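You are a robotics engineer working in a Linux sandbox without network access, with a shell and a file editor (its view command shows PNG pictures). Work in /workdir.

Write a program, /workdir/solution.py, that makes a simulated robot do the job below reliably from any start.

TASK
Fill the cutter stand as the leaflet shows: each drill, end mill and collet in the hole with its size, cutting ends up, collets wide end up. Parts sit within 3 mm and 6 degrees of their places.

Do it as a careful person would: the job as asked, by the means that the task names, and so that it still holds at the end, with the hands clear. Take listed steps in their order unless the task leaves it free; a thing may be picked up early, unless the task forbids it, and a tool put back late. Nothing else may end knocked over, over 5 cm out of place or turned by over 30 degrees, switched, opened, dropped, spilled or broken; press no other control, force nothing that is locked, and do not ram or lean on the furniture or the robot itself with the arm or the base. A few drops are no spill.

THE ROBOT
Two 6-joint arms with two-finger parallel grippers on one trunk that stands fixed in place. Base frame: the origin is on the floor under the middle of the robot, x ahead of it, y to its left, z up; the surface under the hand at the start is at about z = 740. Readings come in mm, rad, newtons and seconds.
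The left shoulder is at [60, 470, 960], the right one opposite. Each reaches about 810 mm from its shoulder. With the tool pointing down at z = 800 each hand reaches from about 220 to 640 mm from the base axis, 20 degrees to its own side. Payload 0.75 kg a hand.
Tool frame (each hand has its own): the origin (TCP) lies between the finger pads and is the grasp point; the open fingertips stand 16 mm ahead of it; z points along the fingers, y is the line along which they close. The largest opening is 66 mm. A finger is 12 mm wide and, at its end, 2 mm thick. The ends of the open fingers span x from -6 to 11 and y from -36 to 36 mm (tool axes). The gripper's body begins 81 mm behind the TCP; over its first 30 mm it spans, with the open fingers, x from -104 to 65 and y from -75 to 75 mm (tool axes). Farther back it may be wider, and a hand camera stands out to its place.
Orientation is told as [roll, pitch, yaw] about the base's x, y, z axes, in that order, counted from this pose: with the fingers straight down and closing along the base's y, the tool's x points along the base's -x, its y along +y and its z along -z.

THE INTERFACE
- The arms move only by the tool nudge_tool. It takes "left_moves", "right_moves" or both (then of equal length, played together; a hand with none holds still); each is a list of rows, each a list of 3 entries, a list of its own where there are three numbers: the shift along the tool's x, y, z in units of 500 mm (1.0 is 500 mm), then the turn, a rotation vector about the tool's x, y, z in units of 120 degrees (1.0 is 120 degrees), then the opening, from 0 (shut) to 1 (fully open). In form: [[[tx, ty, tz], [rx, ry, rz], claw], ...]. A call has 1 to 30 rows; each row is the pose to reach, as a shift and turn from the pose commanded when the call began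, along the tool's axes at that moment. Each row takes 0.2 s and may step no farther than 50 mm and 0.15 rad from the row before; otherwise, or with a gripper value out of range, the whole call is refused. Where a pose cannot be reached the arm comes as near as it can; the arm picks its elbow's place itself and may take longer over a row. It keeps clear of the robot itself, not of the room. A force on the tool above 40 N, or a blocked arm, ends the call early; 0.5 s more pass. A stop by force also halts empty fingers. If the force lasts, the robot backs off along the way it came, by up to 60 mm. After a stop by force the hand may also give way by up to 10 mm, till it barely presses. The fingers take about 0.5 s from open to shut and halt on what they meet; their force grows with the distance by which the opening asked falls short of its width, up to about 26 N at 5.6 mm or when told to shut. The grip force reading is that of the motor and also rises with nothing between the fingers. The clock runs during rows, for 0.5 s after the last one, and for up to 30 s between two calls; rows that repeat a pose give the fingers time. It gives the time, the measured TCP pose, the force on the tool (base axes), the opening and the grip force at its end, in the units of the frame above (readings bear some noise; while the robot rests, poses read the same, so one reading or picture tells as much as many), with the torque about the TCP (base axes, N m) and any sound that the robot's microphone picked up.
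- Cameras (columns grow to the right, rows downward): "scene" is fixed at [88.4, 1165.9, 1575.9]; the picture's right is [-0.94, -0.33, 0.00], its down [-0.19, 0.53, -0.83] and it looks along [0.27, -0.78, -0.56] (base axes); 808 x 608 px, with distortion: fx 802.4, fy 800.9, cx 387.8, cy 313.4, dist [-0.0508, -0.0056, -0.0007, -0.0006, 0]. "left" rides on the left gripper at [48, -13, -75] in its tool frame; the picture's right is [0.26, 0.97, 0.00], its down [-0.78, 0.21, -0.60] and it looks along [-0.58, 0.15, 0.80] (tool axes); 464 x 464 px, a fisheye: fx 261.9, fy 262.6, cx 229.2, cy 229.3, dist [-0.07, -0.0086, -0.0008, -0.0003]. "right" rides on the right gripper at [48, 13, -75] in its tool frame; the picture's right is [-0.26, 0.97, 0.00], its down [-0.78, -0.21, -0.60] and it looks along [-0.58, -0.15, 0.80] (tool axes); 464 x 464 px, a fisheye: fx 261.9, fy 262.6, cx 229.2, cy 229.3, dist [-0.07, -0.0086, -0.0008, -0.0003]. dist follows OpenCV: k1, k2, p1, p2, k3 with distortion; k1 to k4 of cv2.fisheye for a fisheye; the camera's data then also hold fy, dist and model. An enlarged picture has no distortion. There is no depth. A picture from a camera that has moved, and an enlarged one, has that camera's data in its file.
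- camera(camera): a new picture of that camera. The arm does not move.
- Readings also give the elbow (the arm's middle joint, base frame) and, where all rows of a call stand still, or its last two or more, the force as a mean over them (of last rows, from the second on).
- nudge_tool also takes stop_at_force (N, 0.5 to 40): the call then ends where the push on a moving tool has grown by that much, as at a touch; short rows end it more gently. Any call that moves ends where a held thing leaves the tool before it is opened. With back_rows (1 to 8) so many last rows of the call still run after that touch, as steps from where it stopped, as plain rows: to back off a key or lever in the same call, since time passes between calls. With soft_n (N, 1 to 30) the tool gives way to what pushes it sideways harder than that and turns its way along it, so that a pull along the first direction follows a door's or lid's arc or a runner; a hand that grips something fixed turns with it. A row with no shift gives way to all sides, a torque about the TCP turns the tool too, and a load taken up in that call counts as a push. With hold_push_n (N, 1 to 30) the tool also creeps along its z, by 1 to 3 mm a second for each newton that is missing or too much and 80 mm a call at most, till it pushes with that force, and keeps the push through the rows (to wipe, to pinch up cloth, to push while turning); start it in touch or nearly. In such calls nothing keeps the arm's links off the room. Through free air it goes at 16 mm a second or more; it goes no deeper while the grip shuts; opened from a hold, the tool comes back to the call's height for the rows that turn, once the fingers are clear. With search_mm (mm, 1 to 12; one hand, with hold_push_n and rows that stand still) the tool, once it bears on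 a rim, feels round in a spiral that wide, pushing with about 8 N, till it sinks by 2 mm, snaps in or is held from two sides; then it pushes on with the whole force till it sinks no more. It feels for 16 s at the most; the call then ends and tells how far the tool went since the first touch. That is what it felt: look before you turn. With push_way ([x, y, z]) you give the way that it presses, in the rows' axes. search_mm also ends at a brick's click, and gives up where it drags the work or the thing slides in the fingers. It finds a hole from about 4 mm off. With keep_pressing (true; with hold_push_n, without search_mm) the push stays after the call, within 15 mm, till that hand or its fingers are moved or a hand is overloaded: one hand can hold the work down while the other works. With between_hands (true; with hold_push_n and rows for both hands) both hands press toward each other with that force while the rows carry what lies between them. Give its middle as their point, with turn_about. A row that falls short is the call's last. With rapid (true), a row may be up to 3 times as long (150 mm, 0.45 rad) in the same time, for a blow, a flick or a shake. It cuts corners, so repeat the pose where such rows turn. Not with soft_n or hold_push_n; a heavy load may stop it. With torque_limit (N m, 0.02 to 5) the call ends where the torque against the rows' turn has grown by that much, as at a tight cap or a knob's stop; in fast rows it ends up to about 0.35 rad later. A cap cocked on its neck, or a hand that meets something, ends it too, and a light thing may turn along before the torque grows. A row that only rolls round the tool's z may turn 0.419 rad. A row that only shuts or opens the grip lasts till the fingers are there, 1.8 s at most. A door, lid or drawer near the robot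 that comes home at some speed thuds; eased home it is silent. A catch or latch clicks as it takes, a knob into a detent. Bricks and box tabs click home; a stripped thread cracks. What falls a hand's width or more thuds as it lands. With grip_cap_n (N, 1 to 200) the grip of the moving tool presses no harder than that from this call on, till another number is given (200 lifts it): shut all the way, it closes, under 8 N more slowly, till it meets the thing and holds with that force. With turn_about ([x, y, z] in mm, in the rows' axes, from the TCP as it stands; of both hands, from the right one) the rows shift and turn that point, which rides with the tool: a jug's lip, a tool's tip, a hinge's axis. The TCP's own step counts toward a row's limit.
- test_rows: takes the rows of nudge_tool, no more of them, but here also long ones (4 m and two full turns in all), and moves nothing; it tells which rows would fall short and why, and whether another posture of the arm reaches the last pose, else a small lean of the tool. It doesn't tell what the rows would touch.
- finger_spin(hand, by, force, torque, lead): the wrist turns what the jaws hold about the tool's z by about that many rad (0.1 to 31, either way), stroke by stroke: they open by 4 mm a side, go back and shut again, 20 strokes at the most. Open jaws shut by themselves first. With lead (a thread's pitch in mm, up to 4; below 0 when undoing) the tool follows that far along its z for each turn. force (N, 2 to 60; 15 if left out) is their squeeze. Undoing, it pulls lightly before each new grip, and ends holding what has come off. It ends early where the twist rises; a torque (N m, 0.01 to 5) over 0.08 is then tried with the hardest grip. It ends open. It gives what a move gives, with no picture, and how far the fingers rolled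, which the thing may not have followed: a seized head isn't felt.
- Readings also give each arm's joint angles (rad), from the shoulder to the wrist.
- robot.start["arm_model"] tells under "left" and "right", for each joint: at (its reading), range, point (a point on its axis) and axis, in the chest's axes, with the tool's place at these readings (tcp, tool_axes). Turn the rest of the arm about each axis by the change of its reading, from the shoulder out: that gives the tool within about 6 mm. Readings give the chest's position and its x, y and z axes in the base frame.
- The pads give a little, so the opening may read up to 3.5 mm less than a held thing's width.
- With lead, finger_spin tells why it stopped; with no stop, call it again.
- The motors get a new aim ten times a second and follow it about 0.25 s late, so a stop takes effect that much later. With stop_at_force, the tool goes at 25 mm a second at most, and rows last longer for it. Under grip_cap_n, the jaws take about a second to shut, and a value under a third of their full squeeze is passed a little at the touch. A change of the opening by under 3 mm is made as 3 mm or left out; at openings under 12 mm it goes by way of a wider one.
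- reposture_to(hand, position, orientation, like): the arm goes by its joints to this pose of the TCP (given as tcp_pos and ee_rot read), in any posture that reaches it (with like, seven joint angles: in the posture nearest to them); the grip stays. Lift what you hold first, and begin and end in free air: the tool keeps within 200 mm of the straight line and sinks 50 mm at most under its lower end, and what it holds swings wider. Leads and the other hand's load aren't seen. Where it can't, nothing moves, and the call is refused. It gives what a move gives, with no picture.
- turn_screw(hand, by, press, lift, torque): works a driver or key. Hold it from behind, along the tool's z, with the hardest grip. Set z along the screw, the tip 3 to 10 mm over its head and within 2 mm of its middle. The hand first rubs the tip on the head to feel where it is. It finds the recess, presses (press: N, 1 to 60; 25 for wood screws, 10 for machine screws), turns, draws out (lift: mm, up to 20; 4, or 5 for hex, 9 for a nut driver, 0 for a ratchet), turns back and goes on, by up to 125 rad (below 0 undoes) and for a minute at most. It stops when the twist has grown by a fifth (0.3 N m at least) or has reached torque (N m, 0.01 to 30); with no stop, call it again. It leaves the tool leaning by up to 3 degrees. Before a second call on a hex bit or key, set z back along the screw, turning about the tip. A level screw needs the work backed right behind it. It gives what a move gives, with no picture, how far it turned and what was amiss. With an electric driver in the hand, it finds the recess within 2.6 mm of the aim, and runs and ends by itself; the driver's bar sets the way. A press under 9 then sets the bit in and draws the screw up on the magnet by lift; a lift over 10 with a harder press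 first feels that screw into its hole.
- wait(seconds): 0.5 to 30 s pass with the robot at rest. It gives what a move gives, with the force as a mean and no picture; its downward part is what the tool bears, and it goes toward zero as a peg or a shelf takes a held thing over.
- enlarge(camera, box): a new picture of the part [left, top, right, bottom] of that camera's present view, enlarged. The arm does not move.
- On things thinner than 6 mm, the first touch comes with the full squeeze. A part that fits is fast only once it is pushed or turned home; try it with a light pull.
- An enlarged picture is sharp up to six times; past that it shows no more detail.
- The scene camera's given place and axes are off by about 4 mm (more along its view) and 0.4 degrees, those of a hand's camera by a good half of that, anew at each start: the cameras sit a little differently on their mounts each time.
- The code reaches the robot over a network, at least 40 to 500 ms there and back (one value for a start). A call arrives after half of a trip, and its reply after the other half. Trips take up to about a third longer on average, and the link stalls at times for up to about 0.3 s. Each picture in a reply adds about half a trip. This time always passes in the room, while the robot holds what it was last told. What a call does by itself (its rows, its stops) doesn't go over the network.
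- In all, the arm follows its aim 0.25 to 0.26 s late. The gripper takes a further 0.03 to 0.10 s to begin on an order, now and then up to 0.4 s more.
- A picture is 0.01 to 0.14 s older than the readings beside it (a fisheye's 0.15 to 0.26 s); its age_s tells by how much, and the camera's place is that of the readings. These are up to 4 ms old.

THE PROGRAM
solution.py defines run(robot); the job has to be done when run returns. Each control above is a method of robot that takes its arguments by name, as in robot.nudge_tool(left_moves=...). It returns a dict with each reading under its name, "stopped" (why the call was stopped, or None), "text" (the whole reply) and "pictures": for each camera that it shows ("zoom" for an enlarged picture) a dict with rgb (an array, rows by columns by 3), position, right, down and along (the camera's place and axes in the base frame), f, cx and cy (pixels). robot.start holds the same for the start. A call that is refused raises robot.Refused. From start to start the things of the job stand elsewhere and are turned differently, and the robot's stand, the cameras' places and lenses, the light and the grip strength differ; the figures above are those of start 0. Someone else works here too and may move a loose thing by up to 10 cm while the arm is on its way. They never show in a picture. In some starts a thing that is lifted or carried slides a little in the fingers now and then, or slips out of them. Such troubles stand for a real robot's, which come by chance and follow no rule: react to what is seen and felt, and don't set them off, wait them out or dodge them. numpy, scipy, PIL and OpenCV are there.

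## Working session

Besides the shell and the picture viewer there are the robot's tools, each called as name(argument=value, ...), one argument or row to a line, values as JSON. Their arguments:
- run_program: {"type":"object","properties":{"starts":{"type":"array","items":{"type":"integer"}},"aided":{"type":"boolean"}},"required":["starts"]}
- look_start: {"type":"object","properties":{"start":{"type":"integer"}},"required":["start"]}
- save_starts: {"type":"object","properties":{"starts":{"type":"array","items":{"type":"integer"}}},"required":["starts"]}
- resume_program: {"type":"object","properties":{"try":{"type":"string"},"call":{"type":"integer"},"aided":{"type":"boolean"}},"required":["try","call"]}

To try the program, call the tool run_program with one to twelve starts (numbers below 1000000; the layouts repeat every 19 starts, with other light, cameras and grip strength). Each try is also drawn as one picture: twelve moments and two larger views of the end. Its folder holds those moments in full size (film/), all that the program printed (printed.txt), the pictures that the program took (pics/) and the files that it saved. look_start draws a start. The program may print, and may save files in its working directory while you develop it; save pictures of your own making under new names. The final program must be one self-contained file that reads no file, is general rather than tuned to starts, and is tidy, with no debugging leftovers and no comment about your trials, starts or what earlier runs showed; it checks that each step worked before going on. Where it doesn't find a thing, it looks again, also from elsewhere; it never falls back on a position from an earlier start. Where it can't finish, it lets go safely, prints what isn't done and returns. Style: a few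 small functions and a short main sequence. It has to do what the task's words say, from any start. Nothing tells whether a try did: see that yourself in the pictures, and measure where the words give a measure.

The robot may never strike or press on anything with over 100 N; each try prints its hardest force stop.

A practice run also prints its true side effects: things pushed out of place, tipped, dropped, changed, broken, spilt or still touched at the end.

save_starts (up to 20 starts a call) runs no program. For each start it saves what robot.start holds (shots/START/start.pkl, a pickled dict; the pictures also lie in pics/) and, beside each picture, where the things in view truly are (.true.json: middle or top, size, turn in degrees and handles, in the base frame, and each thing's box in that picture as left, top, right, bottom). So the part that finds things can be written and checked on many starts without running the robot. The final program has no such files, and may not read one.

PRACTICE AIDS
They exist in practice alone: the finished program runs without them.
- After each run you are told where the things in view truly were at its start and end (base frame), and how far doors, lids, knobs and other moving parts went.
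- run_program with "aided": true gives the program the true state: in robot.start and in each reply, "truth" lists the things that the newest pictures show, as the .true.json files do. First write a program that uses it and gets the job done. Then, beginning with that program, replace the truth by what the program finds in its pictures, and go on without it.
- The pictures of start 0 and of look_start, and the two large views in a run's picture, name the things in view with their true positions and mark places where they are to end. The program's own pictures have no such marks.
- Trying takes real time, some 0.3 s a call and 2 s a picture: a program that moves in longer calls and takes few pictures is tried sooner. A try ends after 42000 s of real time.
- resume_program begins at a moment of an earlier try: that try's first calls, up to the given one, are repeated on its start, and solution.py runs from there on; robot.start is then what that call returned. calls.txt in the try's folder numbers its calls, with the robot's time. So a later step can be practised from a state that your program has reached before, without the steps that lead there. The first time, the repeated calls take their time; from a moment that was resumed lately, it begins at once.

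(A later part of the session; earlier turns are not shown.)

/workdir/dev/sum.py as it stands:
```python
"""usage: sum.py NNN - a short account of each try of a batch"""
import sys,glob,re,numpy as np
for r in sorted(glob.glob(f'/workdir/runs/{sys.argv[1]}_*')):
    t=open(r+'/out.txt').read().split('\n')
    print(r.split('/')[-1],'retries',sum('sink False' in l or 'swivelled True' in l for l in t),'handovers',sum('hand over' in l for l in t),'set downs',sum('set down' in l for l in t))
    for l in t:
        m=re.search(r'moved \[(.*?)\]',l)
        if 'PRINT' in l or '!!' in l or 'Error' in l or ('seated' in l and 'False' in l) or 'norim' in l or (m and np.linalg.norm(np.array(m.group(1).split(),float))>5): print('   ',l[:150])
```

run_program(
  starts=[60,68,70,75,46,96,99,100,101,102,104,105],
  aided=true,
)

```text
start 60: the program ran to its end; ended at 1566 s after 733 calls; force stops 0; side effects: none; picture: runs/029_start60/film.png
truly, at the start (base frame, mm): six millimetre collet middle [330.0, -310.0, 771.0], turned -90.0 degrees; eight millimetre collet middle [568.0, -355.0, 771.0], turned -28.0 degrees; ten millimetre collet middle [346.0, -42.0, 771.0], turned 65.0 degrees; twelve millimetre collet middle [594.0, -276.0, 771.0], turned 62.0 degrees; fourteen millimetre collet middle [359.0, -205.0, 771.0], turned 134.0 degrees; sixteen millimetre collet middle [399.0, -352.0, 771.0], turned -59.0 degrees; six millimetre end mill middle [498.0, -193.0, 770.0], turned -90.0 degrees; eight millimetre end mill middle [498.0, -353.0, 772.0], turned -90.0 degrees; ten millimetre end mill middle [498.0, -273.0, 773.0], turned -90.0 degrees; twelve millimetre end mill middle [498.0, -153.0, 774.0], turned -90.0 degrees; fourteen millimetre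 end mill middle [498.0, -313.0, 776.0], turned -90.0 degrees; sixteen millimetre end mill middle [498.0, -233.0, 777.0], turned -90.0 degrees; six millimetre jobber drill middle [414.0, 383.0, 770.0], turned -90.0 degrees; seven millimetre jobber drill middle [419.0, 243.0, 771.0], turned -90.0 degrees; eight millimetre jobber drill middle [422.0, 313.0, 772.0], turned -90.0 degrees; nine millimetre jobber drill middle [424.0, 418.0, 772.0], turned -90.0 degrees
truly, at the end (base frame, mm): six millimetre collet middle [418.0, 135.0, 779.0], turned -10.0 degrees; eight millimetre collet middle [418.0, 93.0, 779.0], turned 27.0 degrees; ten millimetre collet middle [418.0, 51.0, 779.0], turned 95.0 degrees; twelve millimetre collet middle [417.0, 9.0, 779.0], turned 49.0 degrees; fourteen millimetre collet middle [417.0, -33.0, 779.0], turned 154.0 degrees; sixteen millimetre collet middle [417.0, -75.0, 779.0], turned -19.0 degrees; six millimetre end mill middle [468.0, 135.0, 798.0], turned -6.0 degrees; eight millimetre end mill middle [468.0, 93.0, 801.0], turned 161.0 degrees; ten millimetre end mill middle [468.0, 51.0, 806.0], turned 141.0 degrees; twelve millimetre end mill middle [467.0, 9.0, 811.0], turned -52.0 degrees; fourteen millimetre end mill middle [467.0, -33.0, 813.0], turned -99.0 degrees; sixteen millimetre end mill middle [467.0, -75.0, 816.0], turned -116.0 degrees; six millimetre jobber drill middle [518.0, 141.0, 820.0], turned -91.0 degrees; seven millimetre jobber drill middle [518.0, 104.0, 828.0], turned -100.0 degrees; eight millimetre jobber drill middle [518.0, 67.0, 832.0], turned -97.0 degrees; nine millimetre jobber drill middle [518.0, 30.0, 836.0], turned -107.0 degrees
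Trouble: the left arm stopped: stopped in row 7 (left hand): the held thing left the tool; the commanded pose is now the measured one
Trouble: the right arm stopped: stopped in row 7 (right hand): the held thing left the tool; the commanded pose is now the measured one
Trouble: the 12 mm collet is not where it was
Trouble: the right arm stopped: stopped in row 10 (right hand): the held thing left the tool; the commanded pose is now the measured one
All parts stand in their holes.

start 68: the program ran to its end; ended at 1767 s after 695 calls; force stops 0; side effects: none; picture: runs/029_start68/film.png
truly, at the start (base frame, mm): six millimetre collet middle [336.0, -311.0, 771.0], turned 88.0 degrees; eight millimetre collet middle [593.0, -246.0, 771.0], turned 177.0 degrees; ten millimetre collet middle [399.0, -83.0, 771.0], turned -76.0 degrees; twelve millimetre collet middle [395.0, -260.0, 771.0], turned -90.0 degrees; fourteen millimetre collet middle [588.0, -179.0, 771.0], turned 108.0 degrees; sixteen millimetre collet middle [330.0, -195.0, 771.0], turned -90.0 degrees; six millimetre end mill middle [498.0, -143.0, 770.0], turned -90.0 degrees; eight millimetre end mill middle [498.0, -303.0, 772.0], turned -90.0 degrees; ten millimetre end mill middle [498.0, -223.0, 773.0], turned -90.0 degrees; twelve millimetre end mill middle [498.0, -103.0, 774.0], turned -90.0 degrees; fourteen millimetre end mill middle [498.0, -263.0, 776.0], turned -90.0 degrees; sixteen millimetre end mill middle [498.0, -183.0, 777.0], turned -90.0 degrees; six millimetre jobber drill middle [414.0, 433.0, 770.0], turned -90.0 degrees; seven millimetre jobber drill middle [419.0, 293.0, 771.0], turned -90.0 degrees; eight millimetre jobber drill middle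 [422.0, 363.0, 772.0], turned -90.0 degrees; nine millimetre jobber drill middle [424.0, 468.0, 772.0], turned -90.0 degrees
truly, at the end (base frame, mm): six millimetre collet middle [418.0, 185.0, 779.0], turned 158.0 degrees; eight millimetre collet middle [418.0, 143.0, 779.0], turned -135.0 degrees; ten millimetre collet middle [418.0, 101.0, 779.0], turned -26.0 degrees; twelve millimetre collet middle [418.0, 59.0, 779.0], turned -60.0 degrees; fourteen millimetre collet middle [418.0, 17.0, 779.0], turned 128.0 degrees; sixteen millimetre collet middle [418.0, -26.0, 779.0], turned -80.0 degrees; eight millimetre end mill middle [468.0, 143.0, 801.0], turned -7.0 degrees; ten millimetre end mill middle [468.0, 101.0, 806.0], turned -1.0 degrees; twelve millimetre end mill middle [468.0, 59.0, 811.0], turned 124.0 degrees; fourteen millimetre end mill middle [468.0, 17.0, 813.0], turned -114.0 degrees; sixteen millimetre end mill middle [468.0, -25.0, 816.0], turned -22.0 degrees; six millimetre jobber drill middle [518.0, 191.0, 820.0], turned -91.0 degrees; seven millimetre jobber drill middle [518.0, 154.0, 828.0], turned -96.0 degrees; eight millimetre jobber drill middle [518.0, 117.0, 832.0], turned -100.0 degrees; nine millimetre jobber drill middle [518.0, 80.0, 836.0], turned -90.0 degrees; ten millimetre jobber drill middle [518.0, 43.0, 840.0], turned -90.0 degrees
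Trouble: the 8 mm collet is not where it was
All parts stand in their holes.

start 70: the program ran to its end; ended at 1620 s after 692 calls; force stops 0; side effects: none; picture: runs/029_start70/film.png
truly, at the start (base frame, mm): six millimetre collet middle [330.0, -210.0, 771.0], turned -90.0 degrees; eight millimetre collet middle [424.0, -158.0, 771.0], turned -90.0 degrees; ten millimetre collet middle [367.0, -138.0, 771.0], turned 48.0 degrees; twelve millimetre collet middle [427.0, -219.0, 771.0], turned -95.0 degrees; fourteen millimetre collet middle [426.0, -63.0, 771.0], turned 75.0 degrees; sixteen millimetre collet middle [326.0, -259.0, 771.0], turned -61.0 degrees; six millimetre end mill middle [498.0, -93.0, 770.0], turned -90.0 degrees; eight millimetre end mill middle [498.0, -253.0, 772.0], turned -90.0 degrees; ten millimetre end mill middle [498.0, -173.0, 773.0], turned -90.0 degrees; twelve millimetre end mill middle [498.0, -53.0, 774.0], turned -90.0 degrees; fourteen millimetre end mill middle [498.0, -213.0, 776.0], turned -90.0 degrees; sixteen millimetre end mill middle [498.0, -133.0, 777.0], turned -90.0 degrees; six millimetre jobber drill middle [414.0, 483.0, 770.0], turned -90.0 degrees; seven millimetre jobber drill middle [419.0, 343.0, 771.0], turned -90.0 degrees; eight millimetre jobber drill middle [422.0, 413.0, 772.0], turned -90.0 degrees; nine millimetre jobber drill middle [424.0, 518.0, 772.0], turned -90.0 degrees
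truly, at the end (base frame, mm): six millimetre collet middle [417.0, 235.0, 779.0], turned -40.0 degrees; eight millimetre collet middle [417.0, 193.0, 779.0], turned -34.0 degrees; ten millimetre collet middle [417.0, 151.0, 779.0], turned 143.0 degrees; twelve millimetre collet middle [417.0, 109.0, 779.0], turned -80.0 degrees; fourteen millimetre collet middle [417.0, 67.0, 779.0], turned 114.0 degrees; sixteen millimetre collet middle [417.0, 25.0, 779.0], turned -41.0 degrees; twelve millimetre end mill middle [467.0, 109.0, 811.0], turned -39.0 degrees; fourteen millimetre end mill middle [467.0, 67.0, 813.0], turned 151.0 degrees; sixteen millimetre end mill middle [467.0, 25.0, 816.0], turned -14.0 degrees; six millimetre jobber drill middle [517.0, 241.0, 820.0], turned -91.0 degrees; eight millimetre jobber drill middle [517.0, 167.0, 832.0], turned -101.0 degrees; nine millimetre jobber drill middle [517.0, 130.0, 836.0], turned -91.0 degrees; ten millimetre jobber drill middle [517.0, 93.0, 840.0], turned -90.0 degrees; eleven millimetre jobber drill middle [517.0, 56.0, 845.0], turned -104.0 degrees; twelve millimetre jobber drill middle [517.0, 19.0, 849.0], turned -100.0 degrees
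Trouble: the left arm stopped: stopped in row 12 (left hand): the held thing left the tool; the commanded pose is now the measured one
All parts stand in their holes.

start 75: the program ran to its end; ended at 1498 s after 676 calls; force stops 0; side effects: none; picture: runs/029_start75/film.png
truly, at the start (base frame, mm): six millimetre collet middle [380.0, -260.0, 771.0], turned -90.0 degrees; eight millimetre collet middle [637.0, -228.0, 771.0], turned 142.0 degrees; ten millimetre collet middle [390.0, 10.0, 771.0], turned -165.0 degrees; twelve millimetre collet middle [473.0, -257.0, 771.0], turned -176.0 degrees; fourteen millimetre collet middle [472.0, -129.0, 771.0], turned -80.0 degrees; sixteen millimetre collet middle [380.0, -195.0, 771.0], turned -90.0 degrees; six millimetre end mill middle [548.0, -143.0, 770.0], turned -90.0 degrees; eight millimetre end mill middle [548.0, -303.0, 772.0], turned -90.0 degrees; ten millimetre end mill middle [548.0, -223.0, 773.0], turned -90.0 degrees; twelve millimetre end mill middle [548.0, -103.0, 774.0], turned -90.0 degrees; fourteen millimetre end mill middle [548.0, -263.0, 776.0], turned -90.0 degrees; sixteen millimetre end mill middle [548.0, -183.0, 777.0], turned -90.0 degrees; six millimetre jobber drill middle [465.0, 433.0, 770.0], turned -90.0 degrees; seven millimetre jobber drill middle [469.0, 293.0, 771.0], turned -90.0 degrees; eight millimetre jobber drill middle [472.0, 363.0, 772.0], turned -90.0 degrees; nine millimetre jobber drill middle [474.0, 468.0, 772.0], turned -90.0 degrees
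truly, at the end (base frame, mm): six millimetre collet middle [468.0, 186.0, 779.0], turned -59.0 degrees; eight millimetre collet middle [468.0, 143.0, 779.0], turned 172.0 degrees; ten millimetre collet middle [468.0, 101.0, 779.0], turned -155.0 degrees; twelve millimetre collet middle [468.0, 59.0, 779.0], turned -166.0 degrees; fourteen millimetre collet middle [468.0, 17.0, 779.0], turned -60.0 degrees; sixteen millimetre collet middle [467.0, -25.0, 779.0], turned -70.0 degrees; six millimetre end mill middle [518.0, 185.0, 798.0], turned 165.0 degrees; eight millimetre end mill middle [518.0, 143.0, 801.0], turned -1.0 degrees; ten millimetre end mill middle [518.0, 101.0, 806.0], turned 4.0 degrees; twelve millimetre end mill middle [517.0, 59.0, 811.0], turned -21.0 degrees; fourteen millimetre end mill middle [517.0, 17.0, 813.0], turned -14.0 degrees; sixteen millimetre end mill middle [517.0, -25.0, 816.0], turned -34.0 degrees; six millimetre jobber drill middle [568.0, 191.0, 820.0], turned -90.0 degrees; seven millimetre jobber drill middle [568.0, 154.0, 828.0], turned -88.0 degrees; eight millimetre jobber drill middle [568.0, 117.0, 832.0], turned -95.0 degrees; nine millimetre jobber drill middle [567.0, 80.0, 836.0], turned -96.0 degrees
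All parts stand in their holes.

start 46: the program ran to its end; ended at 1545 s after 723 calls; force stops 0; side effects: none; picture: runs/029_start46/film.png
truly, at the start (base frame, mm): six millimetre collet middle [567.0, -324.0, 771.0], turned -64.0 degrees; eight millimetre collet middle [358.0, -334.0, 771.0], turned 31.0 degrees; ten millimetre collet middle [332.0, -180.0, 771.0], turned -173.0 degrees; twelve millimetre collet middle [572.0, -398.0, 771.0], turned -39.0 degrees; fourteen millimetre collet middle [570.0, -137.0, 771.0], turned -168.0 degrees; sixteen millimetre collet middle [302.0, -297.0, 771.0], turned -78.0 degrees; six millimetre end mill middle [498.0, -243.0, 770.0], turned -90.0 degrees; eight millimetre end mill middle [498.0, -403.0, 772.0], turned -90.0 degrees; ten millimetre end mill middle [498.0, -323.0, 773.0], turned -90.0 degrees; twelve millimetre end mill middle [498.0, -203.0, 774.0], turned -90.0 degrees; fourteen millimetre end mill middle [498.0, -363.0, 776.0], turned -90.0 degrees; sixteen millimetre end mill middle [498.0, -283.0, 777.0], turned -90.0 degrees; six millimetre jobber drill middle [414.0, 333.0, 770.0], turned -90.0 degrees; seven millimetre jobber drill middle [419.0, 193.0, 771.0], turned -90.0 degrees; eight millimetre jobber drill middle [422.0, 263.0, 772.0], turned -90.0 degrees; nine millimetre jobber drill middle [424.0, 368.0, 772.0], turned -90.0 degrees
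truly, at the end (base frame, mm): six millimetre collet middle [417.0, 85.0, 779.0], turned -34.0 degrees; eight millimetre collet middle [417.0, 43.0, 779.0], turned 81.0 degrees; ten millimetre collet middle [417.0, 1.0, 779.0], turned -162.0 degrees; twelve millimetre collet middle [417.0, -41.0, 779.0], turned 10.0 degrees; fourteen millimetre collet middle [417.0, -83.0, 779.0], turned -167.0 degrees; sixteen millimetre collet middle [417.0, -125.0, 779.0], turned -38.0 degrees; six millimetre end mill middle [467.0, 85.0, 798.0], turned 162.0 degrees; eight millimetre end mill middle [467.0, 43.0, 801.0], turned 177.0 degrees; ten millimetre end mill middle [467.0, 1.0, 806.0], turned 149.0 degrees; twelve millimetre end mill middle [467.0, -41.0, 811.0], turned -30.0 degrees; fourteen millimetre end mill middle [467.0, -83.0, 813.0], turned -105.0 degrees; sixteen millimetre end mill middle [467.0, -125.0, 816.0], turned -34.0 degrees; six millimetre jobber drill middle [517.0, 91.0, 820.0], turned -93.0 degrees; seven millimetre jobber drill middle [517.0, 54.0, 828.0], turned -98.0 degrees; eight millimetre jobber drill middle [517.0, 17.0, 832.0], turned -106.0 degrees; nine millimetre jobber drill middle [517.0, -20.0, 836.0], turned -106.0 degrees
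Trouble: the left arm stopped: stopped in row 9 (left hand): the held thing left the tool; the commanded pose is now the measured one
All parts stand in their holes.

start 96: the program ran to its end; ended at 1615 s after 699 calls; force stops 0; side effects: none; picture: runs/029_start96/film.png
truly, at the start (base frame, mm): six millimetre collet middle [301.0, -327.0, 771.0], turned 175.0 degrees; eight millimetre collet middle [395.0, -245.0, 771.0], turned -90.0 degrees; ten millimetre collet middle [577.0, -218.0, 771.0], turned -22.0 degrees; twelve millimetre collet middle [576.0, -279.0, 771.0], turned -174.0 degrees; fourteen millimetre collet middle [349.0, -23.0, 771.0], turned 0.0 degrees; sixteen millimetre collet middle [330.0, -245.0, 771.0], turned -90.0 degrees; six millimetre end mill middle [498.0, -193.0, 770.0], turned -90.0 degrees; eight millimetre end mill middle [498.0, -353.0, 772.0], turned -90.0 degrees; ten millimetre end mill middle [498.0, -273.0, 773.0], turned -90.0 degrees; twelve millimetre end mill middle [498.0, -153.0, 774.0], turned -90.0 degrees; fourteen millimetre end mill middle [498.0, -313.0, 776.0], turned -90.0 degrees; sixteen millimetre end mill middle [498.0, -233.0, 777.0], turned -90.0 degrees; six millimetre jobber drill middle [414.0, 383.0, 770.0], turned -90.0 degrees; seven millimetre jobber drill middle [419.0, 243.0, 771.0], turned -90.0 degrees; eight millimetre jobber drill middle [422.0, 313.0, 772.0], turned -90.0 degrees; nine millimetre jobber drill middle [424.0, 418.0, 772.0], turned -90.0 degrees
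truly, at the end (base frame, mm): six millimetre collet middle [418.0, 136.0, 779.0], turned -95.0 degrees; eight millimetre collet middle [418.0, 93.0, 779.0], turned -69.0 degrees; ten millimetre collet middle [418.0, 51.0, 779.0], turned 8.0 degrees; twelve millimetre collet middle [417.0, 9.0, 779.0], turned -144.0 degrees; fourteen millimetre collet middle [417.0, -32.0, 779.0], turned 0.0 degrees; sixteen millimetre collet middle [417.0, -75.0, 779.0], turned -70.0 degrees; six millimetre end mill middle [468.0, 135.0, 798.0], turned -8.0 degrees; eight millimetre end mill middle [468.0, 93.0, 801.0], turned 172.0 degrees; ten millimetre end mill middle [468.0, 51.0, 806.0], turned 148.0 degrees; twelve millimetre end mill middle [467.0, 9.0, 811.0], turned -19.0 degrees; fourteen millimetre end mill middle [467.0, -33.0, 813.0], turned -105.0 degrees; sixteen millimetre end mill middle [467.0, -75.0, 816.0], turned -40.0 degrees; six millimetre jobber drill middle [518.0, 141.0, 820.0], turned -89.0 degrees; seven millimetre jobber drill middle [518.0, 104.0, 828.0], turned -95.0 degrees; eight millimetre jobber drill middle [518.0, 67.0, 832.0], turned -101.0 degrees; nine millimetre jobber drill middle [517.0, 30.0, 836.0], turned -96.0 degrees
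All parts stand in their holes.

start 99: the program ran to its end; ended at 1786 s after 684 calls; force stops 0; side effects: none; picture: runs/029_start99/film.png
truly, at the start (base frame, mm): six millimetre collet middle [316.0, -305.0, 771.0], turned 84.0 degrees; eight millimetre collet middle [269.0, -305.0, 771.0], turned -154.0 degrees; ten millimetre collet middle [516.0, 1.0, 771.0], turned -129.0 degrees; twelve millimetre collet middle [373.0, -290.0, 771.0], turned 144.0 degrees; fourteen millimetre collet middle [277.0, -56.0, 771.0], turned 151.0 degrees; sixteen millimetre collet middle [280.0, -195.0, 771.0], turned -90.0 degrees; six millimetre end mill middle [448.0, -143.0, 770.0], turned -90.0 degrees; eight millimetre end mill middle [448.0, -303.0, 772.0], turned -90.0 degrees; ten millimetre end mill middle [448.0, -223.0, 773.0], turned -90.0 degrees; twelve millimetre end mill middle [448.0, -103.0, 774.0], turned -90.0 degrees; fourteen millimetre end mill middle [448.0, -263.0, 776.0], turned -90.0 degrees; sixteen millimetre end mill middle [448.0, -183.0, 777.0], turned -90.0 degrees; six millimetre jobber drill middle [364.0, 433.0, 770.0], turned -90.0 degrees; seven millimetre jobber drill middle [369.0, 293.0, 771.0], turned -90.0 degrees; eight millimetre jobber drill middle [372.0, 363.0, 772.0], turned -90.0 degrees; nine millimetre jobber drill middle [374.0, 468.0, 772.0], turned -90.0 degrees
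truly, at the end (base frame, mm): six millimetre collet middle [367.0, 185.0, 779.0], turned 164.0 degrees; eight millimetre collet middle [367.0, 143.0, 779.0], turned -45.0 degrees; ten millimetre collet middle [367.0, 101.0, 779.0], turned -109.0 degrees; twelve millimetre collet middle [367.0, 59.0, 779.0], turned -176.0 degrees; fourteen millimetre collet middle [367.0, 17.0, 779.0], turned -89.0 degrees; sixteen millimetre collet middle [367.0, -25.0, 779.0], turned 176.0 degrees; six millimetre end mill middle [417.0, 185.0, 798.0], turned 158.0 degrees; eight millimetre end mill middle [417.0, 143.0, 801.0], turned 169.0 degrees; ten millimetre end mill middle [417.0, 101.0, 806.0], turned 174.0 degrees; twelve millimetre end mill middle [417.0, 59.0, 811.0], turned 131.0 degrees; fourteen millimetre end mill middle [417.0, 17.0, 813.0], turned -92.0 degrees; sixteen millimetre end mill middle [417.0, -25.0, 816.0], turned -92.0 degrees; six millimetre jobber drill middle [467.0, 191.0, 820.0], turned -91.0 degrees; seven millimetre jobber drill middle [467.0, 154.0, 828.0], turned -103.0 degrees; eight millimetre jobber drill middle [467.0, 117.0, 832.0], turned -107.0 degrees; nine millimetre jobber drill middle [467.0, 80.0, 836.0], turned -91.0 degrees
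All parts stand in their holes.

start 100: the program ran to its end; ended at 1747 s after 783 calls; force stops 0; side effects: none; picture: runs/029_start100/film.png
truly, at the start (base frame, mm): six millimetre collet middle [380.0, -260.0, 771.0], turned -90.0 degrees; eight millimetre collet middle [445.0, -195.0, 771.0], turned -90.0 degrees; ten millimetre collet middle [380.0, -130.0, 771.0], turned -90.0 degrees; twelve millimetre collet middle [467.0, -310.0, 771.0], turned 6.0 degrees; fourteen millimetre collet middle [415.0, -84.0, 771.0], turned 167.0 degrees; sixteen millimetre collet middle [380.0, -195.0, 771.0], turned -90.0 degrees; six millimetre end mill middle [548.0, -143.0, 770.0], turned -90.0 degrees; eight millimetre end mill middle [548.0, -303.0, 772.0], turned -90.0 degrees; ten millimetre end mill middle [548.0, -223.0, 773.0], turned -90.0 degrees; twelve millimetre end mill middle [548.0, -103.0, 774.0], turned -90.0 degrees; fourteen millimetre end mill middle [548.0, -263.0, 776.0], turned -90.0 degrees; sixteen millimetre end mill middle [548.0, -183.0, 777.0], turned -90.0 degrees; six millimetre jobber drill middle [464.0, 433.0, 770.0], turned -90.0 degrees; seven millimetre jobber drill middle [469.0, 293.0, 771.0], turned -90.0 degrees; eight millimetre jobber drill middle [472.0, 363.0, 772.0], turned -90.0 degrees; nine millimetre jobber drill middle [474.0, 468.0, 772.0], turned -90.0 degrees
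truly, at the end (base frame, mm): six millimetre collet middle [467.0, 185.0, 779.0], turned -61.0 degrees; eight millimetre collet middle [362.0, -46.0, 771.0], turned 36.0 degrees; ten millimetre collet middle [467.0, 101.0, 779.0], turned -30.0 degrees; twelve millimetre collet middle [467.0, 59.0, 779.0], turned 37.0 degrees; fourteen millimetre collet middle [467.0, 17.0, 779.0], turned -158.0 degrees; sixteen millimetre collet middle [467.0, -25.0, 779.0], turned -70.0 degrees; six millimetre end mill middle [517.0, 185.0, 798.0], turned 163.0 degrees; eight millimetre end mill middle [517.0, 143.0, 801.0], turned 166.0 degrees; ten millimetre end mill middle [517.0, 101.0, 806.0], turned -5.0 degrees; twelve millimetre end mill middle [517.0, 59.0, 811.0], turned -26.0 degrees; fourteen millimetre end mill middle [517.0, 17.0, 813.0], turned -15.0 degrees; sixteen millimetre end mill middle [517.0, -25.0, 816.0], turned 85.0 degrees; six millimetre jobber drill middle [567.0, 191.0, 820.0], turned -90.0 degrees; seven millimetre jobber drill middle [567.0, 154.0, 828.0], turned -90.0 degrees; eight millimetre jobber drill middle [567.0, 117.0, 832.0], turned -96.0 degrees; nine millimetre jobber drill middle [567.0, 80.0, 836.0], turned -92.0 degrees
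Trouble: the 8 mm collet is not where it was
Trouble: the fingers shut to 21.1 mm on the 8 mm collet
Trouble: the fingers shut to 21.2 mm on the 8 mm collet
Trouble: the fingers shut to 21.2 mm on the 8 mm collet
Trouble: the fingers shut to 21.4 mm on the 8 mm collet
Trouble: the fingers shut to 20.9 mm on the 8 mm collet
Not in the stand: 8 mm collet

start 101: the program ran to its end; ended at 1583 s after 672 calls; force stops 0; side effects: none; picture: runs/029_start101/film.png
truly, at the start (base frame, mm): six millimetre collet middle [280.0, -210.0, 771.0], turned -90.0 degrees; eight millimetre collet middle [369.0, -257.0, 771.0], turned -70.0 degrees; ten millimetre collet middle [290.0, 34.0, 771.0], turned -158.0 degrees; twelve millimetre collet middle [267.0, -15.0, 771.0], turned -88.0 degrees; fourteen millimetre collet middle [293.0, 89.0, 771.0], turned 134.0 degrees; sixteen millimetre collet middle [316.0, -260.0, 771.0], turned 59.0 degrees; six millimetre end mill middle [448.0, -93.0, 770.0], turned -90.0 degrees; eight millimetre end mill middle [448.0, -253.0, 772.0], turned -90.0 degrees; ten millimetre end mill middle [448.0, -173.0, 773.0], turned -90.0 degrees; twelve millimetre end mill middle [448.0, -53.0, 774.0], turned -90.0 degrees; fourteen millimetre end mill middle [448.0, -213.0, 776.0], turned -90.0 degrees; sixteen millimetre end mill middle [448.0, -133.0, 777.0], turned -90.0 degrees; six millimetre jobber drill middle [364.0, 483.0, 770.0], turned -90.0 degrees; seven millimetre jobber drill middle [369.0, 343.0, 771.0], turned -90.0 degrees; eight millimetre jobber drill middle [372.0, 413.0, 772.0], turned -90.0 degrees; nine millimetre jobber drill middle [374.0, 518.0, 772.0], turned -90.0 degrees
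truly, at the end (base frame, mm): six millimetre collet middle [367.0, 235.0, 779.0], turned 0.0 degrees; eight millimetre collet middle [367.0, 193.0, 779.0], turned -70.0 degrees; ten millimetre collet middle [367.0, 151.0, 779.0], turned -38.0 degrees; twelve millimetre collet middle [367.0, 109.0, 779.0], turned 42.0 degrees; fourteen millimetre collet middle [367.0, 67.0, 779.0], turned 134.0 degrees; sixteen millimetre collet middle [367.0, 25.0, 779.0], turned 79.0 degrees; ten millimetre end mill middle [417.0, 151.0, 806.0], turned 141.0 degrees; twelve millimetre end mill middle [417.0, 109.0, 811.0], turned -33.0 degrees; fourteen millimetre end mill middle [417.0, 67.0, 813.0], turned -90.0 degrees; sixteen millimetre end mill middle [417.0, 25.0, 816.0], turned -90.0 degrees; six millimetre jobber drill middle [467.0, 241.0, 820.0], turned -90.0 degrees; eight millimetre jobber drill middle [467.0, 167.0, 832.0], turned -100.0 degrees; nine millimetre jobber drill middle [467.0, 130.0, 836.0], turned -89.0 degrees; ten millimetre jobber drill middle [467.0, 93.0, 840.0], turned -97.0 degrees; eleven millimetre jobber drill middle [467.0, 56.0, 845.0], turned -106.0 degrees; twelve millimetre jobber drill middle [467.0, 19.0, 849.0], turned -90.0 degrees
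All parts stand in their holes.

start 102: the program ran to its end; ended at 1788 s after 674 calls; force stops 0; side effects: none; picture: runs/029_start102/film.png
truly, at the start (base frame, mm): six millimetre collet middle [420.0, -353.0, 771.0], turned -171.0 degrees; eight millimetre collet middle [445.0, -245.0, 771.0], turned -90.0 degrees; ten millimetre collet middle [474.0, -192.0, 771.0], turned -127.0 degrees; twelve millimetre collet middle [445.0, -310.0, 771.0], turned -90.0 degrees; fourteen millimetre collet middle [384.0, -89.0, 771.0], turned -21.0 degrees; sixteen millimetre collet middle [371.0, -356.0, 771.0], turned -165.0 degrees; six millimetre end mill middle [548.0, -193.0, 770.0], turned -90.0 degrees; eight millimetre end mill middle [548.0, -353.0, 772.0], turned -90.0 degrees; ten millimetre end mill middle [548.0, -273.0, 773.0], turned -90.0 degrees; twelve millimetre end mill middle [548.0, -153.0, 774.0], turned -90.0 degrees; fourteen millimetre end mill middle [548.0, -313.0, 776.0], turned -90.0 degrees; sixteen millimetre end mill middle [548.0, -233.0, 777.0], turned -90.0 degrees; six millimetre jobber drill middle [464.0, 383.0, 770.0], turned -90.0 degrees; seven millimetre jobber drill middle [469.0, 243.0, 771.0], turned -90.0 degrees; eight millimetre jobber drill middle [472.0, 313.0, 772.0], turned -90.0 degrees; nine millimetre jobber drill middle [474.0, 418.0, 772.0], turned -90.0 degrees
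truly, at the end (base frame, mm): six millimetre collet middle [467.0, 135.0, 779.0], turned -130.0 degrees; eight millimetre collet middle [467.0, 93.0, 779.0], turned -76.0 degrees; ten millimetre collet middle [466.0, 51.0, 779.0], turned -117.0 degrees; twelve millimetre collet middle [466.0, 9.0, 779.0], turned -50.0 degrees; fourteen millimetre collet middle [467.0, -33.0, 779.0], turned -11.0 degrees; sixteen millimetre collet middle [466.0, -75.0, 779.0], turned -124.0 degrees; six millimetre end mill middle [517.0, 135.0, 798.0], turned -1.0 degrees; eight millimetre end mill middle [517.0, 93.0, 801.0], turned 1.0 degrees; ten millimetre end mill middle [517.0, 51.0, 806.0], turned -17.0 degrees; twelve millimetre end mill middle [516.0, 9.0, 811.0], turned 111.0 degrees; fourteen millimetre end mill middle [516.0, -33.0, 813.0], turned 91.0 degrees; sixteen millimetre end mill middle [516.0, -75.0, 816.0], turned -2.0 degrees; six millimetre jobber drill middle [567.0, 141.0, 820.0], turned -91.0 degrees; seven millimetre jobber drill middle [567.0, 104.0, 828.0], turned -96.0 degrees; eight millimetre jobber drill middle [567.0, 67.0, 832.0], turned -106.0 degrees; nine millimetre jobber drill middle [567.0, 30.0, 836.0], turned -101.0 degrees
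All parts stand in their holes.

start 104: the program ran to its end; ended at 1688 s after 759 calls; force stops 0; side effects: none; picture: runs/029_start104/film.png
truly, at the start (base frame, mm): six millimetre collet middle [280.0, -310.0, 771.0], turned -90.0 degrees; eight millimetre collet middle [345.0, -245.0, 771.0], turned -90.0 degrees; ten millimetre collet middle [280.0, -180.0, 771.0], turned -90.0 degrees; twelve millimetre collet middle [539.0, -259.0, 771.0], turned -30.0 degrees; fourteen millimetre collet middle [325.0, -138.0, 771.0], turned -109.0 degrees; sixteen millimetre collet middle [267.0, -120.0, 771.0], turned 152.0 degrees; six millimetre end mill middle [448.0, -193.0, 770.0], turned -90.0 degrees; eight millimetre end mill middle [448.0, -353.0, 772.0], turned -90.0 degrees; ten millimetre end mill middle [448.0, -273.0, 773.0], turned -90.0 degrees; twelve millimetre end mill middle [448.0, -153.0, 774.0], turned -90.0 degrees; fourteen millimetre end mill middle [448.0, -313.0, 776.0], turned -90.0 degrees; sixteen millimetre end mill middle [448.0, -233.0, 777.0], turned -90.0 degrees; six millimetre jobber drill middle [364.0, 383.0, 770.0], turned -90.0 degrees; seven millimetre jobber drill middle [369.0, 243.0, 771.0], turned -90.0 degrees; eight millimetre jobber drill middle [372.0, 313.0, 772.0], turned -90.0 degrees; nine millimetre jobber drill middle [374.0, 418.0, 772.0], turned -90.0 degrees
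truly, at the end (base frame, mm): six millimetre collet middle [367.0, 135.0, 779.0], turned -58.0 degrees; eight millimetre collet middle [367.0, 93.0, 779.0], turned -68.0 degrees; ten millimetre collet middle [367.0, 51.0, 779.0], turned -8.0 degrees; twelve millimetre collet middle [367.0, 9.0, 779.0], turned -1.0 degrees; fourteen millimetre collet middle [367.0, -33.0, 779.0], turned -58.0 degrees; sixteen millimetre collet middle [367.0, -75.0, 779.0], turned 41.0 degrees; six millimetre end mill middle [417.0, 135.0, 798.0], turned 148.0 degrees; eight millimetre end mill middle [417.0, 93.0, 801.0], turned 164.0 degrees; ten millimetre end mill middle [417.0, 51.0, 806.0], turned 150.0 degrees; twelve millimetre end mill middle [417.0, 9.0, 811.0], turned 139.0 degrees; fourteen millimetre end mill middle [417.0, -33.0, 813.0], turned -90.0 degrees; sixteen millimetre end mill middle [417.0, -75.0, 816.0], turned -93.0 degrees; six millimetre jobber drill middle [467.0, 141.0, 820.0], turned -91.0 degrees; seven millimetre jobber drill middle [467.0, 104.0, 828.0], turned -101.0 degrees; eight millimetre jobber drill middle [467.0, 67.0, 832.0], turned -109.0 degrees; nine millimetre jobber drill middle [467.0, 30.0, 836.0], turned -91.0 degrees
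Trouble: the left arm stopped: stopped in row 11 (left hand): the held thing left the tool; the commanded pose is now the measured one
Trouble: there is no room to take the 6 mm end mill
Trouble: the 16 mm collet does not go into its hole
All parts stand in their holes.

start 105: the program ran to its end; ended at 1640 s after 708 calls; force stops 0; side effects: none; picture: runs/029_start105/film.png
truly, at the start (base frame, mm): six millimetre collet middle [405.0, -353.0, 771.0], turned 82.0 degrees; eight millimetre collet middle [445.0, -245.0, 771.0], turned -90.0 degrees; ten millimetre collet middle [402.0, -96.0, 771.0], turned -157.0 degrees; twelve millimetre collet middle [352.0, -285.0, 771.0], turned -156.0 degrees; fourteen millimetre collet middle [383.0, -46.0, 771.0], turned -104.0 degrees; sixteen millimetre collet middle [631.0, -263.0, 771.0], turned 158.0 degrees; six millimetre end mill middle [548.0, -193.0, 770.0], turned -90.0 degrees; eight millimetre end mill middle [548.0, -353.0, 772.0], turned -90.0 degrees; ten millimetre end mill middle [548.0, -273.0, 773.0], turned -90.0 degrees; twelve millimetre end mill middle [548.0, -153.0, 774.0], turned -90.0 degrees; fourteen millimetre end mill middle [548.0, -313.0, 776.0], turned -90.0 degrees; sixteen millimetre end mill middle [548.0, -233.0, 777.0], turned -90.0 degrees; six millimetre jobber drill middle [464.0, 383.0, 770.0], turned -90.0 degrees; seven millimetre jobber drill middle [469.0, 243.0, 771.0], turned -90.0 degrees; eight millimetre jobber drill middle [472.0, 313.0, 772.0], turned -90.0 degrees; nine millimetre jobber drill middle [474.0, 418.0, 772.0], turned -90.0 degrees
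truly, at the end (base frame, mm): six millimetre collet middle [467.0, 136.0, 779.0], turned 133.0 degrees; eight millimetre collet middle [466.0, 94.0, 779.0], turned -20.0 degrees; ten millimetre collet middle [466.0, 52.0, 779.0], turned -122.0 degrees; twelve millimetre collet middle [466.0, 10.0, 779.0], turned -122.0 degrees; fourteen millimetre collet middle [466.0, -32.0, 779.0], turned -99.0 degrees; sixteen millimetre collet middle [466.0, -75.0, 779.0], turned -172.0 degrees; six millimetre end mill middle [517.0, 135.0, 798.0], turned -11.0 degrees; eight millimetre end mill middle [516.0, 93.0, 801.0], turned -3.0 degrees; ten millimetre end mill middle [516.0, 51.0, 806.0], turned 135.0 degrees; twelve millimetre end mill middle [516.0, 9.0, 811.0], turned 98.0 degrees; fourteen millimetre end mill middle [516.0, -32.0, 813.0], turned -20.0 degrees; sixteen millimetre end mill middle [516.0, -74.0, 816.0], turned -24.0 degrees; six millimetre jobber drill middle [566.0, 141.0, 820.0], turned -90.0 degrees; seven millimetre jobber drill middle [567.0, 104.0, 828.0], turned -96.0 degrees; eight millimetre jobber drill middle [566.0, 67.0, 832.0], turned -101.0 degrees; nine millimetre jobber drill middle [566.0, 30.0, 836.0], turned -103.0 degrees
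All parts stand in their holes.
```

```bash
cd /workdir && python3 dev/sum.py 029
```

```text
029_start100 retries 0 handovers 6 set downs 2
    [573] PRINT Trouble: the 8 mm collet is not where it was
    [593] PRINT Trouble: the fingers shut to 21.1 mm on the 8 mm collet
    [617] PRINT Trouble: the fingers shut to 21.2 mm on the 8 mm collet
    [641] PRINT Trouble: the fingers shut to 21.2 mm on the 8 mm collet
    [665] PRINT Trouble: the fingers shut to 21.4 mm on the 8 mm collet
    [689] PRINT Trouble: the fingers shut to 20.9 mm on the 8 mm collet
    [783] PRINT Not in the stand: 8 mm collet
029_start101 retries 0 handovers 4 set downs 1
    [463]   held l [0.72, 'norim', 0.73, 0.73, 0.74] foot moved [-0.4  1.   0.2] gap 6.6 err [-0.3 -0.9  0.2] dtilt 0
    [672] PRINT All parts stand in their holes.
029_start102 retries 0 handovers 6 set downs 2
    [674] PRINT All parts stand in their holes.
029_start104 retries 9 handovers 4 set downs 2
    [229]   !! stopped in row 11 (left hand): the held thing left the tool; the commanded pose is now the measured one
    [229] PRINT Trouble: the left arm stopped: stopped in row 11 (left hand): the held thing left the tool; the commanded pose is now the measured one
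    [493] PRINT Trouble: there is no room to take the 6 mm end mill
    [736] PRINT Trouble: the 16 mm collet does not go into its hole
    [759] PRINT All parts stand in their holes.
029_start105 retries 3 handovers 6 set downs 2
    [708] PRINT All parts stand in their holes.
029_start46 retries 8 handovers 5 set downs 1
    [257]   !! stopped in row 9 (left hand): the held thing left the tool; the commanded pose is now the measured one
    [257] PRINT Trouble: the left arm stopped: stopped in row 9 (left hand): the held thing left the tool; the commanded pose is now the measured one
    [723] PRINT All parts stand in their holes.
029_start60 retries 3 handovers 4 set downs 1
    [124]   !! stopped in row 7 (left hand): the held thing left the tool; the commanded pose is now the measured one
    [124] PRINT Trouble: the left arm stopped: stopped in row 7 (left hand): the held thing left the tool; the commanded pose is now the measured one
    [340]   held r [0.56, 0.66, 0.66, 0.65, 0.71, 0.7] foot moved [ 1.4 -0.2 -5.4] gap 15.4 err [ 0.7  0.2 -0.5] dtilt 1
    [383]   !! stopped in row 7 (right hand): the held thing left the tool; the commanded pose is now the measured one
    [383] PRINT Trouble: the right arm stopped: stopped in row 7 (right hand): the held thing left the tool; the commanded pose is now the measured one
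    [647] PRINT Trouble: the 12 mm collet is not where it was
    [663]   !! stopped in row 10 (right hand): the held thing left the tool; the commanded pose is now the measured one
    [663] PRINT Trouble: the right arm stopped: stopped in row 10 (right hand): the held thing left the tool; the commanded pose is now the measured one
    [733] PRINT All parts stand in their holes.
029_start68 retries 3 handovers 5 set downs 2
    [566] PRINT Trouble: the 8 mm collet is not where it was
    [695] PRINT All parts stand in their holes.
029_start70 retries 0 handovers 6 set downs 1
    [586]   !! stopped in row 12 (left hand): the held thing left the tool; the commanded pose is now the measured one
    [586] PRINT Trouble: the left arm stopped: stopped in row 12 (left hand): the held thing left the tool; the commanded pose is now the measured one
    [692] PRINT All parts stand in their holes.
029_start75 retries 0 handovers 6 set downs 2
    [676] PRINT All parts stand in their holes.
029_start96 retries 6 handovers 5 set downs 1
    [489]   held l [0.64, 'norim', 0.78, 0.73, 0.73] foot moved [-0.   0.2  1.9] gap 6.9 err [-0.3 -0.2  1.2] dtilt -1
    [699] PRINT All parts stand in their holes.
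029_start99 retries 0 handovers 4 set downs 3
    [684] PRINT All parts stand in their holes.
```

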